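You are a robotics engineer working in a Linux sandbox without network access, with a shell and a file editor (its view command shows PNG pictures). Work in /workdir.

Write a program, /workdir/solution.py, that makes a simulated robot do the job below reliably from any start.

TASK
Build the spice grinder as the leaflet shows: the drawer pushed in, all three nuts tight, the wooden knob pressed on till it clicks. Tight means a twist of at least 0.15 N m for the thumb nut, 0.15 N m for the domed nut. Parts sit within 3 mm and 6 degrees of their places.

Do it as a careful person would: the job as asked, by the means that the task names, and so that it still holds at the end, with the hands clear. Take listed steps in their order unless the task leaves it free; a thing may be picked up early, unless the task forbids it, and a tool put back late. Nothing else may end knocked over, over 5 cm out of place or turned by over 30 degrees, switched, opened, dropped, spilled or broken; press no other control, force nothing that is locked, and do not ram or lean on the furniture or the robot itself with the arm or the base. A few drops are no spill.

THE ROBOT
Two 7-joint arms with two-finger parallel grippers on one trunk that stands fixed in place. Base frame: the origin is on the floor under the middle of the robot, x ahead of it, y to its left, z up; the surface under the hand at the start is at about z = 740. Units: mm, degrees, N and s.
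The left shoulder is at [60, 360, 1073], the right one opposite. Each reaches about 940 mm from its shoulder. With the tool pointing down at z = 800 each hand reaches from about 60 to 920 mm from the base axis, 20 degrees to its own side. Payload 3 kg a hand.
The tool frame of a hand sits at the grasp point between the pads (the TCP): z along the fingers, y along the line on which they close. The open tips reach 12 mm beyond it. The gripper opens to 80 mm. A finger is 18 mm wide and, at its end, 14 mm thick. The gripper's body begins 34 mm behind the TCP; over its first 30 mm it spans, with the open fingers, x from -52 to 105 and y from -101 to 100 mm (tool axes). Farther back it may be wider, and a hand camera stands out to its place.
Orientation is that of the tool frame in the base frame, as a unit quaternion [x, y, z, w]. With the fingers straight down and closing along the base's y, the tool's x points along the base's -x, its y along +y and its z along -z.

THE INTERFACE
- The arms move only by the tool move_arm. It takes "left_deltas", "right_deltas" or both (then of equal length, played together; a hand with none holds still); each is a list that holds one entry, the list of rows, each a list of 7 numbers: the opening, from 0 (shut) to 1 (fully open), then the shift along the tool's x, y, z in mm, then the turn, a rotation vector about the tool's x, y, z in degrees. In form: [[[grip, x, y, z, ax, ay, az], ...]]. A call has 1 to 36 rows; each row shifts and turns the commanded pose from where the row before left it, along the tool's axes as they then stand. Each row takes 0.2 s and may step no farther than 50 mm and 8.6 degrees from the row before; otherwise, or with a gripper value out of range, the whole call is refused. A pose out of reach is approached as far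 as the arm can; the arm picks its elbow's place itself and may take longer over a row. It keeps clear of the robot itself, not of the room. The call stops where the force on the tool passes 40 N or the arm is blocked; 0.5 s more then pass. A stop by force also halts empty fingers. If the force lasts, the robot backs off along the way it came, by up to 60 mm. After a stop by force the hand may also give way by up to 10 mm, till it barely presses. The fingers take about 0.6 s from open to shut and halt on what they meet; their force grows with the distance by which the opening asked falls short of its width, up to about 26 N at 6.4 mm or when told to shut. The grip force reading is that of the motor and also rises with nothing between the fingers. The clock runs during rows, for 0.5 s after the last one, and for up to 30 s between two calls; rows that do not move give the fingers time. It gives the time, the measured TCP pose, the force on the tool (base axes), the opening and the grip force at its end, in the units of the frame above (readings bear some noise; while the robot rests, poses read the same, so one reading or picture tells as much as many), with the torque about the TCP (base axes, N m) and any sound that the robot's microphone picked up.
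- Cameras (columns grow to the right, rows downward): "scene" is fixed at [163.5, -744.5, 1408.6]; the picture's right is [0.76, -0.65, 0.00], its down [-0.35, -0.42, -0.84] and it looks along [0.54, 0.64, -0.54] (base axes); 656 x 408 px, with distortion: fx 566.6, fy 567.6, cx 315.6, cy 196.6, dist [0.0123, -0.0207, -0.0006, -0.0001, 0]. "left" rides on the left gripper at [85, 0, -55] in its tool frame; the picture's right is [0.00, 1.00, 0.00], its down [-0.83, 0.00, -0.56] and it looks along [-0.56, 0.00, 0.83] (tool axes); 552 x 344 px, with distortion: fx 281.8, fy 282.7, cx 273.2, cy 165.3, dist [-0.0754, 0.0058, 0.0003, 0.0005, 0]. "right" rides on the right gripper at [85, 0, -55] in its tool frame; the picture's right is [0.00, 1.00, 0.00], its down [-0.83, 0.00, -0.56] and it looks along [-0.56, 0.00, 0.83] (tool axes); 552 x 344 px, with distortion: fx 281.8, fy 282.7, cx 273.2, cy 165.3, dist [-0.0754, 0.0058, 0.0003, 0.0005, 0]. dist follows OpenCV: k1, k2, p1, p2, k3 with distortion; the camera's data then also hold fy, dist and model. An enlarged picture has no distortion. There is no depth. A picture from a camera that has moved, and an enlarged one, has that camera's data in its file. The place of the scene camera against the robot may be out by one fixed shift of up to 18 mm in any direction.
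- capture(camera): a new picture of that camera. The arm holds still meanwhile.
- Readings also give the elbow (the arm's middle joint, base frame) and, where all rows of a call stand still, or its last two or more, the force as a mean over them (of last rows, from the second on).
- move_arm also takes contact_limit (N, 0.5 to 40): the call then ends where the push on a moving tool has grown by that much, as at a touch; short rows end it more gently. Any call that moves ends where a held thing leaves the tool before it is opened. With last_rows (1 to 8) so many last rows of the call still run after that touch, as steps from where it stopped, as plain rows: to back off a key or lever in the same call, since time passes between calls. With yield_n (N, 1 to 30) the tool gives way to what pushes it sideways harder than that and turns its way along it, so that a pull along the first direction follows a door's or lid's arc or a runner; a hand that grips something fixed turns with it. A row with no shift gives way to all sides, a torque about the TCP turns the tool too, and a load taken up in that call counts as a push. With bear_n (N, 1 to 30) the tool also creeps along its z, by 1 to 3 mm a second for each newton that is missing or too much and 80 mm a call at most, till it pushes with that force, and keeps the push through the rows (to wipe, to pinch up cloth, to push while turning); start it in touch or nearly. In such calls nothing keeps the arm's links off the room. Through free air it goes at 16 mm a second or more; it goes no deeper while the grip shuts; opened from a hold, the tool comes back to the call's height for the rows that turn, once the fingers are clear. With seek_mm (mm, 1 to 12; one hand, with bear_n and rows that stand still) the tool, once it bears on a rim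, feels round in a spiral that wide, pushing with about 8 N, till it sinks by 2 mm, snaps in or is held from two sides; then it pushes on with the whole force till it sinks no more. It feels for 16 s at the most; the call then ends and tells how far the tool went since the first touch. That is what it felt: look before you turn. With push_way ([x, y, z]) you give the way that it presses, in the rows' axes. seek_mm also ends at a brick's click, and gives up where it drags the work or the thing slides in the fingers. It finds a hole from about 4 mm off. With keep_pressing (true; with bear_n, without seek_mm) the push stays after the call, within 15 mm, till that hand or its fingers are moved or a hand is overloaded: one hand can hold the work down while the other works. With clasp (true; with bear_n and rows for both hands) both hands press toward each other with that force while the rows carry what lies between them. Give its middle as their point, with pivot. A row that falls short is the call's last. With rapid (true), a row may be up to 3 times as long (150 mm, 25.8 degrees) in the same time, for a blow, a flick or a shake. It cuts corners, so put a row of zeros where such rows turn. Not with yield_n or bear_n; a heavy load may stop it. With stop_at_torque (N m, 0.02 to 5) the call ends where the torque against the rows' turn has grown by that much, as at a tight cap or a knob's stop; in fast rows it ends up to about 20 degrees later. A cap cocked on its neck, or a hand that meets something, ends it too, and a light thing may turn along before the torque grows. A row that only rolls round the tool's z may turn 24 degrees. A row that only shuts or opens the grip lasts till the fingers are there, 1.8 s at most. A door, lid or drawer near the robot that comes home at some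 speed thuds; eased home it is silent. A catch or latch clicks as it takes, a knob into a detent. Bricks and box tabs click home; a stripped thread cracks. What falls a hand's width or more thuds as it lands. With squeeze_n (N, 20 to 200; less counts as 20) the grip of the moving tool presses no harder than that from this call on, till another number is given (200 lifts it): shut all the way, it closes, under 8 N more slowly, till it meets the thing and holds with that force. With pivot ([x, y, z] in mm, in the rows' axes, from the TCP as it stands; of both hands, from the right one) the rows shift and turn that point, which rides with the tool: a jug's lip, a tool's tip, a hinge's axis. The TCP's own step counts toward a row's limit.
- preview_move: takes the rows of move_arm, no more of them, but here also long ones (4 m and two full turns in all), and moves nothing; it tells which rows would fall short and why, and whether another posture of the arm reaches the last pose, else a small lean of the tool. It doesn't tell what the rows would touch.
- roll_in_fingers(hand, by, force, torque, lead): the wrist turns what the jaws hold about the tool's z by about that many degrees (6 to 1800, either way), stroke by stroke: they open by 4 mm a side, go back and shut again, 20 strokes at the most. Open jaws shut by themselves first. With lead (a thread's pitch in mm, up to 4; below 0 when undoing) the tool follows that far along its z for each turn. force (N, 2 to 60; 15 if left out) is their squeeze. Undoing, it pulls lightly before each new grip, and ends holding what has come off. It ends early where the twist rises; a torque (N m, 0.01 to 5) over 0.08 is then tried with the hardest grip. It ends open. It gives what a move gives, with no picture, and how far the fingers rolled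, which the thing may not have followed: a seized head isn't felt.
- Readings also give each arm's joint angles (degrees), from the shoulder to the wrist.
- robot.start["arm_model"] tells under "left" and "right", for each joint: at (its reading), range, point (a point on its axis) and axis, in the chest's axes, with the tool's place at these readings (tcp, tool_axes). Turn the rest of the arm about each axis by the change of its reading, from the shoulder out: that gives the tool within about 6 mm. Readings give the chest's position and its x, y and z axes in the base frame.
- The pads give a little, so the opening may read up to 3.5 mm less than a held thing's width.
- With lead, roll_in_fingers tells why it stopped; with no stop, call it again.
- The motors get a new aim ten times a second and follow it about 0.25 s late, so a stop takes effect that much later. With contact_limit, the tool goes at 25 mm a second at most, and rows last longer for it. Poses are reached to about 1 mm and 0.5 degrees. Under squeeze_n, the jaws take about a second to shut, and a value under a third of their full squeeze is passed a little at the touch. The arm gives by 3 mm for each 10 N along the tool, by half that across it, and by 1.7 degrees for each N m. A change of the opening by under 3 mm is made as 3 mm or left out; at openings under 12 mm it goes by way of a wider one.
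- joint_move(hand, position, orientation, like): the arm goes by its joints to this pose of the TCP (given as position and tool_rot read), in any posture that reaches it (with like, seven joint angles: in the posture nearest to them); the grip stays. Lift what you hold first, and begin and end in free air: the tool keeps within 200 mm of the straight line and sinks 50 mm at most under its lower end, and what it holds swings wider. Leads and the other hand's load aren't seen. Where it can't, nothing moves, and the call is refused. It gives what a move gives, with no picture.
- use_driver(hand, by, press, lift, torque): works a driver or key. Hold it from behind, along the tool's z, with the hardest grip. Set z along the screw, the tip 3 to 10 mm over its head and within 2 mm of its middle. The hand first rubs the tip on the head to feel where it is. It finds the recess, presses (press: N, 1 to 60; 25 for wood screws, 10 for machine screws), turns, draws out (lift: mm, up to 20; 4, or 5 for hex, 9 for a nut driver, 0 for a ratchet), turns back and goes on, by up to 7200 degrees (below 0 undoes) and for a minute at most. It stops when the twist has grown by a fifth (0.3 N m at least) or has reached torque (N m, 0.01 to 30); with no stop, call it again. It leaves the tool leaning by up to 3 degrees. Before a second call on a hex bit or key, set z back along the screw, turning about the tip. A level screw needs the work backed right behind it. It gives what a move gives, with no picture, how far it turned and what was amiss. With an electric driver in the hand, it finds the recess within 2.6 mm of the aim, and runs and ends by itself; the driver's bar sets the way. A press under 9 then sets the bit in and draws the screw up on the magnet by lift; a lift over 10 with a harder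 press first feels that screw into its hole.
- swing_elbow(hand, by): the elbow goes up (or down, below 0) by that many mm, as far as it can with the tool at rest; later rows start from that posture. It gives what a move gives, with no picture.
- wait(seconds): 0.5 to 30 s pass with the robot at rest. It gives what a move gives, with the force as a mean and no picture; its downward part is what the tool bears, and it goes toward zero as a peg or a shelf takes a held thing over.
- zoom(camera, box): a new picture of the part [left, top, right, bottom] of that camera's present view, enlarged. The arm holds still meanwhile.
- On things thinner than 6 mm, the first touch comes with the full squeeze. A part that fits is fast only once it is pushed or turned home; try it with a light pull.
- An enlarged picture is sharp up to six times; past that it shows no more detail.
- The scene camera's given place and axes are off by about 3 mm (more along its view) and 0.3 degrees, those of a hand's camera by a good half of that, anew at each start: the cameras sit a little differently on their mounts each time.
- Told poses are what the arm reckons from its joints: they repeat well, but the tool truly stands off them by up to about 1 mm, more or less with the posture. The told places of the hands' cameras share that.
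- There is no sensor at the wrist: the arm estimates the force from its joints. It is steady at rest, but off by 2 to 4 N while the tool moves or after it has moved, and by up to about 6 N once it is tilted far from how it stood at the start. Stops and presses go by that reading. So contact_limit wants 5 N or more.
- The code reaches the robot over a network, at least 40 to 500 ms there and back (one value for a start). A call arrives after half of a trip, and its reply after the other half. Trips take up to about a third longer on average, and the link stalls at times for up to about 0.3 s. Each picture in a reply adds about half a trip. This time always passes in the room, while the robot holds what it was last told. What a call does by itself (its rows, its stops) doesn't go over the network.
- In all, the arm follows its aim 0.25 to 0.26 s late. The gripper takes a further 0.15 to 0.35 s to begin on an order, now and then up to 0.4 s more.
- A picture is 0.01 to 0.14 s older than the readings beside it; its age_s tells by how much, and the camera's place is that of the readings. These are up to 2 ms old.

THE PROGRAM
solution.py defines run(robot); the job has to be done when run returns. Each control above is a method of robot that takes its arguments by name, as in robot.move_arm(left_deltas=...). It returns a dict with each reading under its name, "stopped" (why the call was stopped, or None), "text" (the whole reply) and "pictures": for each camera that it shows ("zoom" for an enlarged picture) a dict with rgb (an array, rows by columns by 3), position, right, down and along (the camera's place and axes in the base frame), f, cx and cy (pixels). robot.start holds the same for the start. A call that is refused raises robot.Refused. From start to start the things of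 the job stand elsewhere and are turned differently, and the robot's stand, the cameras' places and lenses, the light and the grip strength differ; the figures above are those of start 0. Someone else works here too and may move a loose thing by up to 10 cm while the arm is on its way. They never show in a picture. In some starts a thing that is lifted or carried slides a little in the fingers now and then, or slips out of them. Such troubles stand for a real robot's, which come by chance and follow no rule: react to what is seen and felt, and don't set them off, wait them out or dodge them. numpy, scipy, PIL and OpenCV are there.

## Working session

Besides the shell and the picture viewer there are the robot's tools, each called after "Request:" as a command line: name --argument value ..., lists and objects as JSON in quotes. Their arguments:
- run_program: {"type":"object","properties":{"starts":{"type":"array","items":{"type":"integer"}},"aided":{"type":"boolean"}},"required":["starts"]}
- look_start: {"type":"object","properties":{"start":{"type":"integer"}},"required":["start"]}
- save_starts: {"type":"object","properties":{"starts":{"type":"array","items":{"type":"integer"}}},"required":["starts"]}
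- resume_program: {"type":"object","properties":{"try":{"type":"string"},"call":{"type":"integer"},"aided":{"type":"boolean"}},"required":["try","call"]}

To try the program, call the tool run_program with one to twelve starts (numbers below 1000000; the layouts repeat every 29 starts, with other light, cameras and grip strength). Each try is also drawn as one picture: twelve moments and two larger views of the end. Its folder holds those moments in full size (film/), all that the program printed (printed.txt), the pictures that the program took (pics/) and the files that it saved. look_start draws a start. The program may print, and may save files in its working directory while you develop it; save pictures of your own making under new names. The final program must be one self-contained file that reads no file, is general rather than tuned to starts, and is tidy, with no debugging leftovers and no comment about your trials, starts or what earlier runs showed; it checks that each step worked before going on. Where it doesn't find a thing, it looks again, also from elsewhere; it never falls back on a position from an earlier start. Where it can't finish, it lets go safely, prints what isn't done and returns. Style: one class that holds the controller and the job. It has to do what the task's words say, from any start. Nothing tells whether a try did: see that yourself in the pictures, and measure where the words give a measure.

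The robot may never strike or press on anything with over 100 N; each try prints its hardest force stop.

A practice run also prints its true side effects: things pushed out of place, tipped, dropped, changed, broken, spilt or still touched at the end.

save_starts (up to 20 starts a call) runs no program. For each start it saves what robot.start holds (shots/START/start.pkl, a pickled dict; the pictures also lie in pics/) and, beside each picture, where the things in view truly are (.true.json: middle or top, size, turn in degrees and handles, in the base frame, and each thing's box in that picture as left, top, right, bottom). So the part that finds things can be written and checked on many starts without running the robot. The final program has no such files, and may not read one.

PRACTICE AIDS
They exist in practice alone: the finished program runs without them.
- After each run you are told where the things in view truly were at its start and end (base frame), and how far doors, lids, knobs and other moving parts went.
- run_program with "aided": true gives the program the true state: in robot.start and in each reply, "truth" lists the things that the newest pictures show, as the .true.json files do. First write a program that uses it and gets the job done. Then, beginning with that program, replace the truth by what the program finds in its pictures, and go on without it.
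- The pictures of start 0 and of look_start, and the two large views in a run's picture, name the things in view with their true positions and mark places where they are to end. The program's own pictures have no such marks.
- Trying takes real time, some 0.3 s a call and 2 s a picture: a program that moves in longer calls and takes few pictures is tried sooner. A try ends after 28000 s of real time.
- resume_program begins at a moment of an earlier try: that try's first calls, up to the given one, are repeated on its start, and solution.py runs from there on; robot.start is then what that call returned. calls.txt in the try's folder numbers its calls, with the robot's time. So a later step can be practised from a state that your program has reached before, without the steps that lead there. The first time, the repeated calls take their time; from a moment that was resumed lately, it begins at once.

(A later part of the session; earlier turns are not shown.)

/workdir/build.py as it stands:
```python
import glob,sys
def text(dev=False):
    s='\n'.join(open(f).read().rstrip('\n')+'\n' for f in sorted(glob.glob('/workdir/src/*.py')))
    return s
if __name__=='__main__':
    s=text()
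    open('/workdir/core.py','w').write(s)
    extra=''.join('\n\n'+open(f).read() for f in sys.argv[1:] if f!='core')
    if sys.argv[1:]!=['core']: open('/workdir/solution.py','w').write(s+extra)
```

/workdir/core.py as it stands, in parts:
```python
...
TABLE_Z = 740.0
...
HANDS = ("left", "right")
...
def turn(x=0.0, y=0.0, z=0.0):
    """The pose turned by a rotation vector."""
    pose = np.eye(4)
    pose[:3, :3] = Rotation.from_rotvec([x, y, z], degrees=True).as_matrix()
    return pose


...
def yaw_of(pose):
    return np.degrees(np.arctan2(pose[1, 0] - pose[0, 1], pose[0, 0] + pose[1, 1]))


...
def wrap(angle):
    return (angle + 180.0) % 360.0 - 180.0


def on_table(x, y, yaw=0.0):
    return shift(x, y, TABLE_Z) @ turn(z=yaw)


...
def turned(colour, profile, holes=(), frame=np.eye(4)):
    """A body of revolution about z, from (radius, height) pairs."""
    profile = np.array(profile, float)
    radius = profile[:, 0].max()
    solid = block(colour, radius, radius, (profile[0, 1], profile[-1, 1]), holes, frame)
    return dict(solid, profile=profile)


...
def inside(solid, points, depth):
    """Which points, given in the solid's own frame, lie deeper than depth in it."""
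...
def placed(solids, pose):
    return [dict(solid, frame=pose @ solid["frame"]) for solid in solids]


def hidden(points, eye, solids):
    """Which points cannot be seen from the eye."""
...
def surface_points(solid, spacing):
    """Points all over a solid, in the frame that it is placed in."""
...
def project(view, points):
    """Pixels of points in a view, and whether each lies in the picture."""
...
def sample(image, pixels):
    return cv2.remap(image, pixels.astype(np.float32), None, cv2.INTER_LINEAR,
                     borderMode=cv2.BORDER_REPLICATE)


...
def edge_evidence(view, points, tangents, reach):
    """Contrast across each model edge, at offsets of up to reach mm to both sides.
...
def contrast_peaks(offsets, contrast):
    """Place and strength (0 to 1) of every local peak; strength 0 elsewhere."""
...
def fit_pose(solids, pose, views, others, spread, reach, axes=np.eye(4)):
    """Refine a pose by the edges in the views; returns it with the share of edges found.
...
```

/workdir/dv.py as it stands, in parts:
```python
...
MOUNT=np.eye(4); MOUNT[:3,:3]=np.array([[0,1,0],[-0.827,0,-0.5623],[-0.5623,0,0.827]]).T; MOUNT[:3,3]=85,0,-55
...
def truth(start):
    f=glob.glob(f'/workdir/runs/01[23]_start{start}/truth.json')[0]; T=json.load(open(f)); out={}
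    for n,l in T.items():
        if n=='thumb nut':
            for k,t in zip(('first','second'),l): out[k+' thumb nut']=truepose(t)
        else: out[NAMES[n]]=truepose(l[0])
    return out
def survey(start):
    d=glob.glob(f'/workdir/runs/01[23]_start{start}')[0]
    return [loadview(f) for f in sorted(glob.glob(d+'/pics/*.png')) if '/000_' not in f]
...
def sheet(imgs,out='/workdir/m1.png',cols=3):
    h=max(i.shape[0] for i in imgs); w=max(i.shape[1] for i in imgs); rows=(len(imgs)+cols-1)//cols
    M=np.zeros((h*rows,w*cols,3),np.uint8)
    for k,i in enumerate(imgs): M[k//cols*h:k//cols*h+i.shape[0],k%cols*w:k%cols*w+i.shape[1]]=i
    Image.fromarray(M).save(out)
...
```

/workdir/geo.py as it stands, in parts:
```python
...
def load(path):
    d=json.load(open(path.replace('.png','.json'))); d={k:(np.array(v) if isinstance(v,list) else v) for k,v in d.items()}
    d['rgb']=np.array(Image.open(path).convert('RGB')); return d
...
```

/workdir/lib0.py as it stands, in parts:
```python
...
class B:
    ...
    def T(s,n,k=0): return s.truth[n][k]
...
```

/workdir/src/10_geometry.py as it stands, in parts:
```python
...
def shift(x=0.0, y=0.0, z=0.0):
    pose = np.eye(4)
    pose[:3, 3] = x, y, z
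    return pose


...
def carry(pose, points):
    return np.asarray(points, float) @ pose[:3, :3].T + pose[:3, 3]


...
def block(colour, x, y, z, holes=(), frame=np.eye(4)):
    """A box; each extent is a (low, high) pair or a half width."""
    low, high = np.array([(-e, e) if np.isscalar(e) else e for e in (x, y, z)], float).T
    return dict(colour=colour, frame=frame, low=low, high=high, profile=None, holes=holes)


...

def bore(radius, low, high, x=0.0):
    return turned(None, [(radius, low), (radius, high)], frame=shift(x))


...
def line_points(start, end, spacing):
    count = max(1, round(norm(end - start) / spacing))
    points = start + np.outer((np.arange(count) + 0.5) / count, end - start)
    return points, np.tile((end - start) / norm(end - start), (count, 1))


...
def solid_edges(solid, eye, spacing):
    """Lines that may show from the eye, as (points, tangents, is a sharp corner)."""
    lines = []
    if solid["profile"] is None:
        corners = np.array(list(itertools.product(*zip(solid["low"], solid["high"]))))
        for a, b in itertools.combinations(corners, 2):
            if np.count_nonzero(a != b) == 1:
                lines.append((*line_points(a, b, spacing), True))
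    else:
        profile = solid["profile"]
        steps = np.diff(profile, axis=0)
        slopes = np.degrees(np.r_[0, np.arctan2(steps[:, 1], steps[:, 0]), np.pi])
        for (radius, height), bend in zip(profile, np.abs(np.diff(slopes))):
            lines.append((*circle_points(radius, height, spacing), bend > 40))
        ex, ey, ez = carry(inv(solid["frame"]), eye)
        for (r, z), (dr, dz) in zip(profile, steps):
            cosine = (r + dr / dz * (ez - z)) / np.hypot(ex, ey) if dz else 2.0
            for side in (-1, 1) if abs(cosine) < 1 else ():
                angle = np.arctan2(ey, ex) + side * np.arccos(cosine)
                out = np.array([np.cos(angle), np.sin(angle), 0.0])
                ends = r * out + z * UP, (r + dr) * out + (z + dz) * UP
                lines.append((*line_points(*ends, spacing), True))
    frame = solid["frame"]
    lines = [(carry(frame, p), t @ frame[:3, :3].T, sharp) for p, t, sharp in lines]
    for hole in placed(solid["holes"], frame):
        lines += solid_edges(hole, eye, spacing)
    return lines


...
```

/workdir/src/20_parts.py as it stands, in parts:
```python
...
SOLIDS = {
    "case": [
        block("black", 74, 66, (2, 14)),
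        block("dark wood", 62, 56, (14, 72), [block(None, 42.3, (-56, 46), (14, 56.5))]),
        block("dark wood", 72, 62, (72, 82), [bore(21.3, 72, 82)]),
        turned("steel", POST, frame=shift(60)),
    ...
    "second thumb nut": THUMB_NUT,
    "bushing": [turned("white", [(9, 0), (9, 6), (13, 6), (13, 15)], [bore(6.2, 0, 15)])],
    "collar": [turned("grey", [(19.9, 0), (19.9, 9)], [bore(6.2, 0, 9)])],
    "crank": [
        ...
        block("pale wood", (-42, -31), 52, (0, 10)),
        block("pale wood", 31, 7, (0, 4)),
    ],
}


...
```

View /workdir/m1.png

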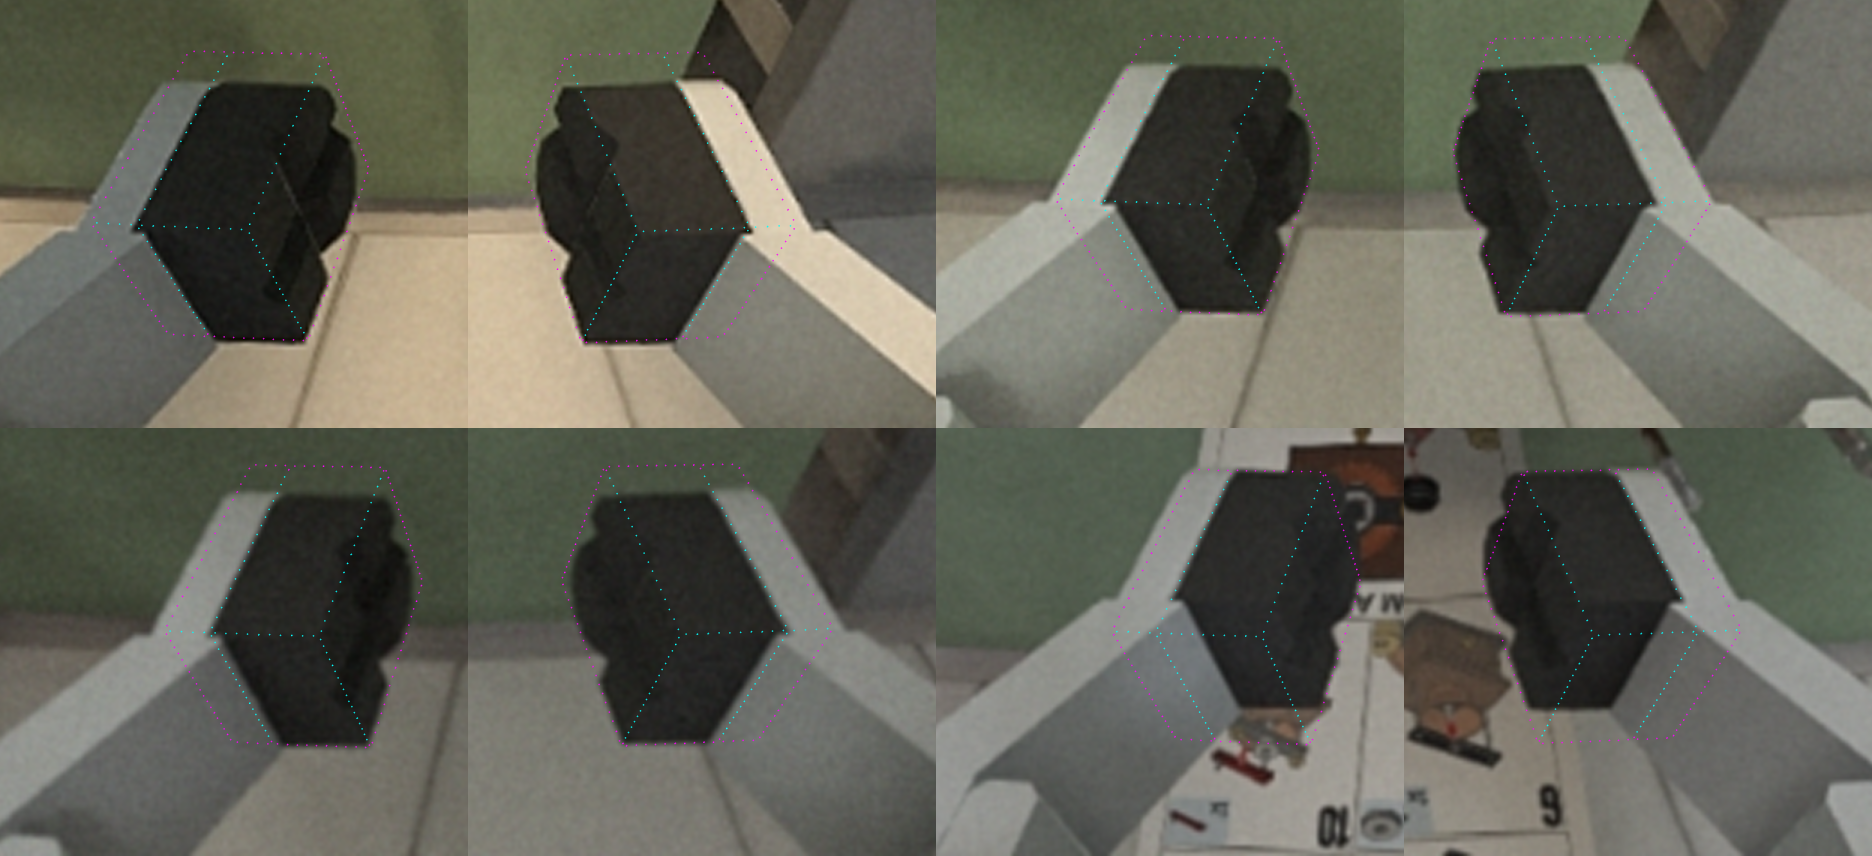

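```bash
cd /workdir; python - <<'EOF'
import re
s=open('src/10_geometry.py').read()
s=s.replace('''def bore(radius''','''def wire(lines):
    """Straight edges with no body between them."""
    lines = np.array(lines, float)
    return dict(block(None, 0, 0, 0), lines=lines)


def bore(radius''')
s=s.replace('''    lines = []
    if solid["profile"] is None:
        corners''','''    lines = []
    if "lines" in solid:
        lines = [(*line_points(a, b, spacing), True) for a, b in solid["lines"]]
    elif solid["profile"] is None:
        corners''')
open('src/10_geometry.py','w').write(s)
EOF
cat > t2.py <<'EOF'
from dv import *
cams=[]
for s in range(20):
    V=survey(s)
    for h in (0,1): cams.append([dict(v,camera=MOUNT,hands=[]) for v in V[h::2]])
v=cams[2][0]
def back(px,x):
    u,w=(px[0]-936+.5)/3.6+60-.5,(px[1]+.5)/3.6+225-.5
    n=cv2.undistortPoints(np.array([[[u,w]]],float),np.array([[v['fx'],0,v['cx']],[0,v['fy'],v['cy']],[0,0,1]]),np.array(v['dist']))[0,0]
    d=MOUNT[:3,:3]@[*n,1]; o=MOUNT[:3,3]-[0,-1.4,-.5]
    p=o+d*(x-o[0])/d[0]; p[1]=-p[1]; return p
S=[((1135,64),(1275,69),9),((1172,71),(1106,198),9),((1124,69),(1053,197),9),((1117,212),(1175,308),0),((1182,312),(1260,311),-9),((1265,306),(1283,255),-9)]
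L=np.array([[back(a,x if x else 8),back(b,x if x else -8)] for a,b,x in S]); print(L.reshape(-1,6))
def model(L): return [wire(np.vstack([L,L*[1,-1,1]]))]
P0=[np.eye(4)]*40
for it in range(4):
    R=[fit_pose(model(L),P,c,[],(3,3,3,.01,.01,.01),8 if it==0 else 2) for c,P in zip(cams,P0)]; P0=[r[0] for r in R]
    t=np.array([P[:3,3] for P in P0]); print('mean',t.mean(0),'sd',t.std(0),'q',np.round([min(r[1] for r in R),np.mean([r[1] for r in R])],2))
    for k in range(len(L)):
        rows=[];ys=[]
        pts,tan=line_points(*L[k],0.6); f=np.linspace(0,1,len(pts))
        nrm=np.cross(tan[0],[1,0,0] if k!=3 else [0,0,1]); nrm/=norm(nrm)
        for c,P in zip(cams,P0):
            for vv in c:
                for m in (1,-1):
                    M=np.array([1,m,1]); o,con,side=edge_evidence(vv,carry(P,pts*M),tan*M,1.2); pl,st=contrast_peaks(o,con)
                    j=(st*np.exp(-.5*(pl/.5)**2)).argmax(1); i=np.arange(len(pts)); ok=st[i,j]>.7
                    rows+=list(f[ok]); ys+=list((pl[i,j]/(side@(nrm*M)))[ok])
        a,b=np.polyfit(rows,ys,1); L[k,0]+=b*nrm; L[k,1]+=(a+b)*nrm
        if it==3: print(k,round(b,2),round(a+b,2),'sd',np.std(ys).round(2),len(ys))
    m=t.mean(0)*[1,0,1]; L+=m; P0=[shift(*-m)@P for P in P0]
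print(repr(L.round(2).tolist()))
rep=np.array([[fit_pose(model(L),P,[vv],[],(3,3,3,.01,.01,.01),2)[0][:3,3]-P[:3,3] for vv in c] for c,P in zip(cams,P0)])
print('single view sd',rep.reshape(-1,3).std(0),np.abs(rep).max((0,1))); print(np.abs(t).max(0))
EOF
python t2.py
```

```text
[[ 9.   54.02  9.44  9.   39.86  9.2 ]
 [ 9.   49.93  8.7   9.   49.96 -5.26]
 [ 9.   54.85  8.79  9.   54.75 -5.38]
 [ 8.   49.02 -5.92 -8.   49.1  -5.8 ]
 [-9.   48.79 -5.64 -9.   41.19 -5.23]
 [-9.   40.87 -4.71 -9.   40.82  0.65]]
mean [-0.84  0.09  0.96] sd [1.44 1.33 2.06] q [0.64 0.76]
mean [0.   0.08 0.  ] sd [1.44 1.33 2.06] q [0.78 0.89]
mean [0.   0.08 0.  ] sd [1.44 1.33 2.06] q [0.78 0.89]
mean [0.   0.08 0.  ] sd [1.44 1.33 2.06] q [0.78 0.89]
0 -0.0 -0.0 sd 0.22 7367
1 0.0 0.0 sd 0.06 7360
2 0.0 0.0 sd 0.09 7478
3 0.0 0.0 sd 0.08 8640
4 -0.0 -0.0 sd 0.13 4042
5 -0.0 -0.0 sd 0.12 2811
[[[8.16, 54.02, 10.48], [8.16, 39.86, 10.02]], [[8.16, 49.8, 9.67], [8.16, 49.93, -4.29]], [[8.16, 54.98, 9.77], [8.16, 55.13, -4.41]], [[7.16, 48.89, -4.95], [-8.84, 48.95, -4.82]], [[-9.84, 48.79, -4.78], [-9.84, 41.17, -4.61]], [[-9.84, 40.72, -3.74], [-9.84, 40.69, 1.62]]]
single view sd [0.02 0.01 0.01] [0.06 0.05 0.05]
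[3.26 3.05 5.26]
```

```bash
cd /workdir; cat >> src/20_parts.py <<'EOF'
# The outline of an open finger's pad, as the hand's camera sees it.
PAD_OUTLINE = np.array([
    [(8.2, 54.0, 10.5), (8.2, 39.9, 10.0)], [(8.2, 49.8, 9.7), (8.2, 49.9, -4.3)],
    [(8.2, 55.0, 9.8), (8.2, 55.1, -4.4)], [(7.2, 48.9, -4.9), (-8.8, 48.9, -4.8)],
    [(-9.8, 48.8, -4.8), (-9.8, 41.2, -4.6)], [(-9.8, 40.7, -3.7), (-9.8, 40.7, 1.6)]])
OPEN_PADS = [wire(np.vstack([PAD_OUTLINE, PAD_OUTLINE * (1, -1, 1)]))]
EOF
cat >> dv.py <<'EOF'
def calibrated(start):
    V=survey(start)
    for h in (0,1):
        P,q=fit_pose(OPEN_PADS,np.eye(4),[dict(v,camera=MOUNT,hands=[]) for v in V[h::2]],[],(3,3,3,.01,.01,.01),9)
        for v in V[h::2]: v['camera']=v['tool']@inv(P)@MOUNT; v['hand']=HANDS[h]
    return V
EOF
cat > t3.py <<'EOF'
from dv import *
from collections import defaultdict
feat=defaultdict(list); err=defaultdict(list); poses={}
for s in range(20):
    V=calibrated(s); T=truth(s); world=lambda n:[x for k in T if k!=n and k in SOLIDS for x in placed(SOLIDS[k],T[k])]
    for n in T:
        if n in SOLIDS:
            P,q=fit_pose(SOLIDS[n],T[n],V,world(n),(2,2,1,.2,.2,2) if n!='knob' else (2,2,2,3,3,3),4)
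            err[n].append([*(P[:3,3]-T[n][:3,3]),wrap(yaw_of(P)-yaw_of(T[n])),q]); T[n]=P
    poses[s]=T
    for h in (0,1):
        px=np.vstack([v['rgb'][::4,::4].reshape(-1,3) for v in V[h::2]]).astype(float)
        g=(px[:,1]>px[:,0]*1.03)&(px[:,1]>px[:,2]*1.08); t=np.median(px[g],0)
        for v in V[h::2]:
            F=np.log((cv2.GaussianBlur(v['rgb'].astype(np.float32),(0,0),.7)+8)/(t+8)).astype(np.float32); W=world('')+v['hands']
            def add(key,pts):
                uv,ok=project(v,pts); ok[ok]=~hidden(pts[ok],v['camera'][:3,3],W)
                if ok.any():
                    f=sample(F,uv[ok][None])[0]; feat[key].append(np.c_[f[:,1],f[:,0]-f[:,1],f[:,2]-f[:,1]])
            for n in T:
                if n in SOLIDS:
                    for so in SOLIDS[n]:
                        p=surface_points(so,4); 
                        q=carry(T[n],p); own=placed([so],T[n])[0]
                        d=q-v['camera'][:3,3]; d/=norm(d,axis=1)[:,None]
                        core=inside(own,carry(inv(own['frame']),q+d*2.5),1.0) if n!='hopper' else np.ones(len(q),bool)
                        add((so['colour'],n.split()[-1]),q[core])
            add(('table',''),np.c_[np.random.uniform(400,800,300),np.random.uniform(-400,450,300),np.full(300,740)])
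pickle.dump(poses,open('poses.pkl','wb')); pickle.dump(dict(feat),open('feat.pkl','wb'))
for n,e in err.items(): e=np.array(e); print(f'{n:17}',e.mean(0),e.std(0),e[:,4].min().round(2))
for k in sorted(feat):
    f=np.vstack(feat[k]); print(k,len(f),*[np.percentile(f[:,i],[5,25,50,75,95]) for i in range(3)])
EOF
time python t3.py
```

```text
case              [-0.44 -0.12 -0.27  0.02  0.51] [0.99 0.75 0.44 0.28 0.05] 0.41
drawer            [-0.75 -0.18 -0.57  0.05  0.53] [1.31 0.75 0.68 0.38 0.05] 0.42
ring              [-0.43 -0.27 -0.16 -0.    0.51] [0.88 0.81 0.63 0.   0.04] 0.45
shaft             [-0.92 -0.1   0.08  0.    0.54] [1.08 0.87 0.4  0.   0.07] 0.39
hopper            [-0.8  -0.13 -0.42 -0.    0.6 ] [0.82 0.74 0.51 0.   0.05] 0.5
bridge            [-0.41 -0.01 -0.02 -0.01  0.57] [0.97 0.98 0.46 0.37 0.06] 0.42
bushing           [-0.84 -0.26  0.55 -0.    0.65] [0.81 0.99 0.73 0.   0.07] 0.51
collar            [-0.93 -0.12  0.29 -0.    0.49] [1.05 0.78 0.69 0.   0.08] 0.32
crank             [-0.52 -0.12  0.17 -0.19  0.6 ] [0.84 0.84 0.68 0.6  0.06] 0.43
first thumb nut   [-0.48 -0.07 -0.49 -0.    0.54] [1.   0.92 0.48 0.   0.06] 0.44
second thumb nut  [-0.77 -0.23 -0.38 -0.    0.52] [1.16 0.97 0.55 0.   0.05] 0.4
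domed nut         [-0.84 -0.01 -0.51 -0.    0.49] [1.03 0.94 0.51 0.   0.06] 0.38
knob              [-0.63  0.03  0.5  -0.09  0.53] [0.97 1.03 0.98 0.6  0.05] 0.43
rest              [-0.44 -0.05 -0.01 -0.02  0.57] [1.02 0.87 0.58 0.3  0.05] 0.44
('black', 'bridge') 22333 [-1.73 -1.48 -1.4  -1.34 -1.21] [0.04 0.09 0.12 0.14 0.18] [0.04 0.13 0.17 0.19 0.22]
('black', 'case') 29616 [-2.33 -2.07 -1.85 -1.61 -1.23] [-0.01  0.07  0.15  0.23  0.41] [-0.05  0.05  0.13  0.17  0.23]
('black', 'nut') 3773 [-1.77 -1.52 -1.4  -1.24 -0.66] [-0.01  0.04  0.08  0.11  0.14] [-0.    0.06  0.15  0.19  0.22]
('black', 'ring') 9824 [-2.24 -1.85 -1.55 -1.39 -1.19] [-0.01  0.05  0.09  0.11  0.15] [0.01 0.1  0.16 0.19 0.22]
('brass', 'drawer') 1340 [-1.58 -1.03 -0.67 -0.47 -0.08] [0.21 0.31 0.37 0.43 0.57] [-1.06 -0.89 -0.77 -0.6  -0.32]
('brass', 'nut') 4797 [-1.06 -0.72 -0.55 -0.42 -0.28] [0.06 0.26 0.36 0.38 0.43] [-1.02 -0.89 -0.81 -0.64 -0.1 ]
('copper', 'hopper') 106818 [-1.45 -1.16 -0.9  -0.63 -0.34] [-0.01  0.18  0.58  0.8   1.03] [-0.66 -0.51 -0.35 -0.06  0.04]
('dark wood', 'case') 99829 [-1.65 -1.05 -0.91 -0.81 -0.65] [0.32 0.41 0.44 0.47 0.51] [-0.18 -0.12 -0.07 -0.04  0.03]
('dark wood', 'drawer') 9714 [-1.62 -1.23 -0.94 -0.79 -0.62] [0.32 0.41 0.45 0.5  0.55] [-0.25 -0.17 -0.12 -0.07 -0.02]
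('grey', 'collar') 4967 [-0.81 -0.39 -0.27 -0.17 -0.06] [0.02 0.1  0.13 0.14 0.16] [0.   0.1  0.12 0.13 0.16]
('pale wood', 'drawer') 46236 [-1.31 -0.94 -0.69 -0.46 -0.15] [0.29 0.33 0.35 0.38 0.43] [-0.31 -0.25 -0.21 -0.18 -0.14]
('pale wood', 'knob') 4356 [-0.66 -0.38 -0.23 -0.07  0.11] [0.27 0.31 0.32 0.34 0.36] [-0.25 -0.21 -0.19 -0.17 -0.14]
('pale wood', 'rest') 15575 [-0.98 -0.52 -0.28 -0.13  0.05] [0.23 0.3  0.32 0.34 0.37] [-0.27 -0.2  -0.18 -0.16 -0.11]
('red', 'crank') 7626 [-1.68 -1.25 -1.14 -1.04 -0.88] [0.76 1.04 1.13 1.2  1.31] [-0.05  0.02  0.05  0.07  0.11]
('steel', 'case') 2802 [-1.42 -1.07 -0.68 -0.23  0.27] [0.09 0.12 0.17 0.33 0.48] [-0.14 -0.05  0.    0.12  0.17]
('steel', 'crank') 686 [-1.35 -0.95 -0.51 -0.2   0.06] [0.06 0.13 0.26 0.57 1.02] [-0.03  0.01  0.05  0.1   0.13]
('steel', 'shaft') 6761 [-0.65 -0.5  -0.4  -0.3   0.06] [-0.01  0.01  0.03  0.06  0.12] [-0.02  0.    0.02  0.05  0.14]
('table', '') 17823 [-0.44 -0.18 -0.05  0.06  0.16] [-0.02 -0.01  0.    0.02  0.05] [-0.04 -0.01 -0.    0.01  0.02]
('white', 'bushing') 2759 [-0.79 -0.22  0.07  0.24  0.4 ] [0.1  0.13 0.14 0.15 0.18] [0.05 0.09 0.11 0.12 0.13]
real	1m11.458s
user	1m42.416s
sys	0m0.945s
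```

```bash
cd /workdir; python - <<'EOF'
s=open('src/20_parts.py').read()
s=s.replace('turned("white"','turned("grey"')
s=s.replace('''        block("pale wood", 31, 7, (0, 4)),
    ],
''','''        block("pale wood", 31, 7, (0, 4)),
    ],
    "leaflet": [block("paper", 210, (0, 2), (0, 305), frame=shift(y=-96) @ turn(x=-30))],
''')
open('src/20_parts.py','w').write(s)
EOF
cat > src/40_search.py <<'EOF'

# ---------------------------------------------------------------- finding by colour

# Mean and spread of log brightness, log red/green and log blue/green, against the table's.
COLOURS = {
    "table": ((-0.15, 0.0, 0.0), (0.7, 0.055, 0.06)),
    "black": ((-1.7, 0.11, 0.14), (0.4, 0.09, 0.1)),
    "grey": ((-0.1, 0.15, 0.1), (0.45, 0.07, 0.07)),
    "brass": ((-0.6, 0.37, -0.8), (0.6, 0.13, 0.25)),
    "copper": ((-0.9, 0.8, -0.48), (0.7, 0.2, 0.2)),
    "dark wood": ((-1.0, 0.45, -0.08), (0.5, 0.08, 0.09)),
    "pale wood": ((-0.5, 0.33, -0.21), (0.6, 0.07, 0.08)),
    "red": ((-1.1, 1.1, 0.05), (0.6, 0.25, 0.14)),
}
CELL = 2.5
GRID = np.stack(np.meshgrid(np.arange(280, 1200, CELL), np.arange(-680, 680, CELL),
                            indexing="ij"), axis=-1)


def table_colour(views):
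    pixels = np.vstack([view["rgb"][::4, ::4].reshape(-1, 3) for view in views]).astype(float)
    green = (pixels[:, 1] > pixels[:, 0]) & (pixels[:, 1] > pixels[:, 2] * 1.04)
    return np.median(pixels[green] if green.any() else pixels, axis=0)


def colour_maps(view):
    """How likely each pixel is to show each material."""
    if "maps" not in view:
        smooth = cv2.GaussianBlur(view["rgb"].astype(np.float32), (0, 0), 0.8)
        red, green, blue = np.moveaxis(np.log((smooth + 8) / (view["table"] + 8)), -1, 0)
        features = np.stack([green, red - green, blue - green], axis=-1)
        odds = {name: np.exp(-0.5 * (((features - mean) / spread) ** 2).sum(axis=-1))
                for name, (mean, spread) in COLOURS.items()}
        total = sum(odds.values()) + 0.01
        maps = {name: value / total for name, value in odds.items()}
        maps["paper"] = 1 - maps["table"]
        # Polished steel mirrors the table, and shows only by standing out from it.
        ground = cv2.medianBlur(view["rgb"][..., 1].copy(), 2 * round(view["fx"] / 18) + 1)
        contrast = np.abs(np.log((smooth[..., 1] + 8) / (ground + 8.0)))
        maps["steel"] = np.clip(contrast / 0.16, 0, 1) * (maps["table"] + maps["grey"])
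        view["maps"] = {name: value.astype(np.float32) for name, value in maps.items()}
    return view["maps"]


def unexplained(view, solids):
    """The pixels of a view that neither the solids nor the hands cover."""
    mask = np.ones(view["rgb"].shape[:2], np.float32)
    for solid in solids + view["hands"]:
        points = surface_points(solid, 4 + np.max(solid["high"] - solid["low"]) / 12)
        points = points[carry(inv(view["camera"]), points)[:, 2] > 20]
        if len(points) > 2:
            pixels = np.clip(project(view, points)[0], -5000, 5000).astype(np.int32)
            hull = cv2.convexHull(pixels)
            cv2.fillConvexPoly(mask, hull, 0)
            cv2.polylines(mask, [hull], True, 0, 4)
    return mask


def layer_maker(views, known):
    """Gives layer(colour, height): from -1 to 1, whether the views show that colour there."""
    masks = [unexplained(view, known) for view in views]
    layers = {}

    def layer(colour, height):
        if (colour, height) not in layers:
            coarse = np.dstack([GRID[::4, ::4], np.full(GRID[::4, ::4].shape[:2], TABLE_Z + height)])
            coarse[..., :2] += 1.5 * CELL
            total, weight = 0.0, 0.5
            for view, mask in zip(views, masks):
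                pixels = cv2.resize(project(view, coarse)[0].astype(np.float32), GRID.shape[1::-1])
                seen = cv2.remap(mask, pixels, None, cv2.INTER_LINEAR)
                total = total + seen * (2 * sample(colour_maps(view)[colour], pixels) - 1)
                weight = weight + seen
            layers[colour, height] = total / weight
        return layers[colour, height]

    return layer


def main_colour(solids):
    return max(solids, key=lambda s: np.prod(s["high"] - s["low"]))["colour"]


def template_score(layer, colour, points):
    """For every grid cell, how well a body with these points would fit there."""
    half = int(np.abs(points[:, :2]).max() / CELL) + 7
    cells = np.rint(points[:, :2] / CELL).astype(int) + half
    step = max(5, round(np.ptp(points[:, 2]) / 7))
    levels = np.rint(points[:, 2] / step).astype(int) * step
    score, outline = 0.0, np.zeros((2 * half + 1,) * 2, np.uint8)
    for level in np.unique(levels):
        kernel = np.zeros(outline.shape, np.float32)
        np.add.at(kernel, tuple(cells[levels == level].T), 1 / len(points))
        score = score + cv2.filter2D(layer(colour, level), -1, kernel)
    cv2.fillConvexPoly(outline, cv2.convexHull(cells[:, ::-1].astype(np.int32)), 1)
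    away = cv2.distanceTransform(1 - outline, cv2.DIST_L2, 3)
    border = ((away > 1.5) & (away < 5)).astype(np.float32)
    middle = int(np.median(levels)) if colour != "paper" else 0
    around = layer("table", 0) - layer(colour, middle)
    return (score + 0.5 * cv2.filter2D(around, -1, border / border.sum())) / 2


def candidates(layer, solids, lie, yaws, allowed, count):
    """The likeliest poses of a part that lies in a given way, best first."""
    colour = main_colour(solids)
    points = np.vstack([surface_points(s, CELL) for s in placed(solids, lie) if s["colour"] == colour])
    points = points[points[:, 2] < (105 if colour == "steel" else 85)]
    scores = np.array([template_score(layer, colour, carry(turn(z=yaw), points)) for yaw in yaws])
    scores[:, ~allowed] = -1
    found = []
    for _ in range(count):
        k, i, j = np.unravel_index(np.argmax(scores), scores.shape)
        found.append((scores[k, i, j], on_table(*GRID[i, j], yaws[k]) @ lie))
        similar = np.abs(wrap(np.array(yaws) - yaws[k])) < 35
        scores[similar, max(i - 6, 0):i + 7, max(j - 6, 0):j + 7] = -1
    return found


def colour_votes(views, colour, points, solids):
    """How likely each sighting of the points is to be of that colour."""
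    votes = [np.zeros(0)]
    for view in views:
        pixels, seen = project(view, points)
        seen[seen] = ~hidden(points[seen], view["camera"][:3, 3], solids + view["hands"])
        if seen.any():
            votes.append(sample(colour_maps(view)[colour], pixels[seen][None])[0])
    return np.concatenate(votes)


def colour_share(solids, pose, views, others):
    """The share of a part's visible surface that has the colour it should have."""
    solids, votes = placed(solids, pose), []
    spacing = 1 + max(np.max(s["high"] - s["low"]) for s in solids) / 20
    for solid in solids:
        if solid["colour"] != "steel" or len(solids) == 1:
            points = surface_points(solid, spacing)
            votes.append(colour_votes(views, solid["colour"], points, solids + others))
    votes = np.concatenate(votes)
    return votes.sum() / (len(votes) + 5)
EOF
cat >> dv.py <<'EOF'
def ready(start):
    V=calibrated(start)
    for h in (0,1):
        t=table_colour(V[h::2])
        for v in V[h::2]: v['table']=t
    return V
EOF
cat > t4.py <<'EOF'
from dv import *
poses=pickle.load(open('poses.pkl','rb'))
def lie(n):
    if n=='bridge': return shift(z=10)
    if n=='knob':
        R=turn(y=80); return shift(z=-min(surface_points(s,1)[:,2].min() for s in placed(SOLIDS[n],R)))@R
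    return np.eye(4)
ORDER=['leaflet','case','drawer','hopper','bridge','rest','crank','ring','knob','collar','bushing','first thumb nut','second thumb nut','domed nut','shaft']
allowed=np.ones(GRID.shape[:2],bool)
for s in map(int,sys.argv[1:]):
    V=ready(s); T=poses[s]; known=[]; out=[]; t0=time.time(); got={}
    for n in ORDER:
        so=SOLIDS[n]; L=lie(n); rnd=len(so)==1 and so[0]['profile'] is not None and L[2,2]>.99
        yaws=[0] if rnd else list(range(-114,-65,3)) if n=='leaflet' else list(range(0,360,8 if n!='knob' else 20))
        al=allowed&((GRID[...,0]<960)|(n=='leaflet'))
        C=candidates(layer_maker(V,known),so,L,yaws,al,3); R=[]
        for sc,P in C:
            P,q=fit_pose(so,P,V,known,(3,3,1,.2,.2,4) if n!='knob' else (3,3,1,1,1,10),8)
            R.append((q,colour_share(so,P,V,known),sc,P))
        R.sort(key=lambda r:-(r[0]+r[1]+r[2])); P=R[0][3]; got[n]=P
        Tn=T.get(n)
        if 'thumb' in n: Tn=min((T['first thumb nut'],T['second thumb nut']),key=lambda A:norm(A[:3,3]-P[:3,3]))
        e=norm((P-Tn)[:2,3]) if Tn is not None else -1; dy=wrap(yaw_of(P)-yaw_of(Tn)) if Tn is not None and not rnd else 0
        far=[r for r in R[1:] if norm(r[3][:2,3]-P[:2,3])>20]
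        out.append(f"{n[:4]} {e:.0f}/{dy:.0f} [{R[0][0]:.2f} {R[0][1]:.2f} {R[0][2]:.2f}]"+(f"({far[0][0]:.2f} {far[0][1]:.2f} {far[0][2]:.2f})" if far else '').replace('0.','.'))
        known+=placed(so,P)
    print(s,round(time.time()-t0),' '.join(out).replace('0.','.'),flush=True)
    pickle.dump(got,open(f'got{s}.pkl','wb'))
EOF
export OMP_NUM_THREADS=1; time python t4.py 0 1 2
```

```text
0 25 leaf 461/9 [.10 .69 .47](.05 .68 .47) case 0/-0 [.51 .57 .30] draw 7/0 [.34 .61 .21](.30 .52 .21) hopp 0/0 [.65 .46 .27](.17 .05 .22) brid 0/-180 [.53 .49 .38] rest 0/-180 [.57 .68 .49] cran 5/3 [.40 .64 .47] ring 0/0 [.48 .77 .64] knob 1/1 [.49 .78 .56](.30 .67 .52) coll 295/0 [.24 .56 .44](.52 .38 .29) bush 101/0 [.36 .86 .34](.25 .63 .32) firs 0/0 [.42 .60 .55](.46 .55 .53) seco 0/0 [.46 .55 .53](.39 .60 .39) dome 0/0 [.46 .56 .49](.40 .00 .37) shaf 0/0 [.58 .74 .44](.33 .66 .27)
1 24 leaf 502/-2 [.07 .67 .49](.04 .67 .49) case 0/180 [.50 .55 .30] draw 13/0 [.38 .56 .24](.33 .49 .22) hopp 0/0 [.56 .51 .28](.18 .04 .22) brid 0/-0 [.63 .59 .44] rest 0/-0 [.62 .66 .50] cran 0/-0 [.63 .70 .61] ring 0/0 [.56 .73 .61] knob 0/-0 [.56 .77 .56](.35 .66 .47) coll 0/0 [.61 .52 .55](.29 .94 .32) bush 0/0 [.58 .66 .49](.33 .88 .39) firs 0/0 [.68 .63 .53](.52 .65 .54) seco 0/0 [.52 .65 .54](.67 .63 .36) dome 0/0 [.51 .48 .44](.41 .00 .37) shaf 0/0 [.59 .74 .45](.17 .46 .21)
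2 25 leaf 604/-0 [.03 .68 .49](.02 .66 .49) case 0/-180 [.51 .61 .33] draw 204/-24 [.31 .07 .19](.25 .03 .19) hopp 0/0 [.54 .50 .31](.01 .00 .21) brid 0/180 [.54 .61 .42] rest 0/180 [.51 .67 .49] cran 0/0 [.58 .69 .63] ring 0/0 [.52 .66 .57](.21 .51 .21) knob 0/-1 [.52 .81 .56](.36 .70 .53) coll 0/0 [.50 .58 .56](.24 .82 .29) bush 0/0 [.72 .77 .64](.35 .91 .33) firs 0/0 [.57 .69 .58](.59 .65 .56) seco 0/0 [.59 .65 .56](.60 .70 .40) dome 0/0 [.47 .50 .46](.36 .00 .38) shaf 0/0 [.55 .73 .43](.19 .54 .23)
real	1m14.355s
user	1m15.603s
sys	0m1.429s
```

```bash
cd /workdir; cat > t5.py <<'EOF'
from dv import *
PAL={'table':(0,110,0),'black':(0,0,255),'grey':(220,220,220),'brass':(255,255,0),'copper':(255,120,0),'dark wood':(120,0,120),'pale wood':(0,220,220),'red':(255,0,0)}
out=[]
for s,k in ((0,4),(2,3),(2,6),(5,3),(9,4),(14,6)):
    v=ready(s)[k]; m=colour_maps(v)
    out+=[v['rgb'],np.clip(sum(m[c][...,None]*PAL[c] for c in PAL),0,255).astype(np.uint8),np.repeat((m['steel']*255).astype(np.uint8)[...,None],3,2)]
sheet([cv2.resize(o,None,fx=.85,fy=.85,interpolation=cv2.INTER_AREA) for o in out],cols=3)
EOF
python t5.py
```

```text
(no output)
```

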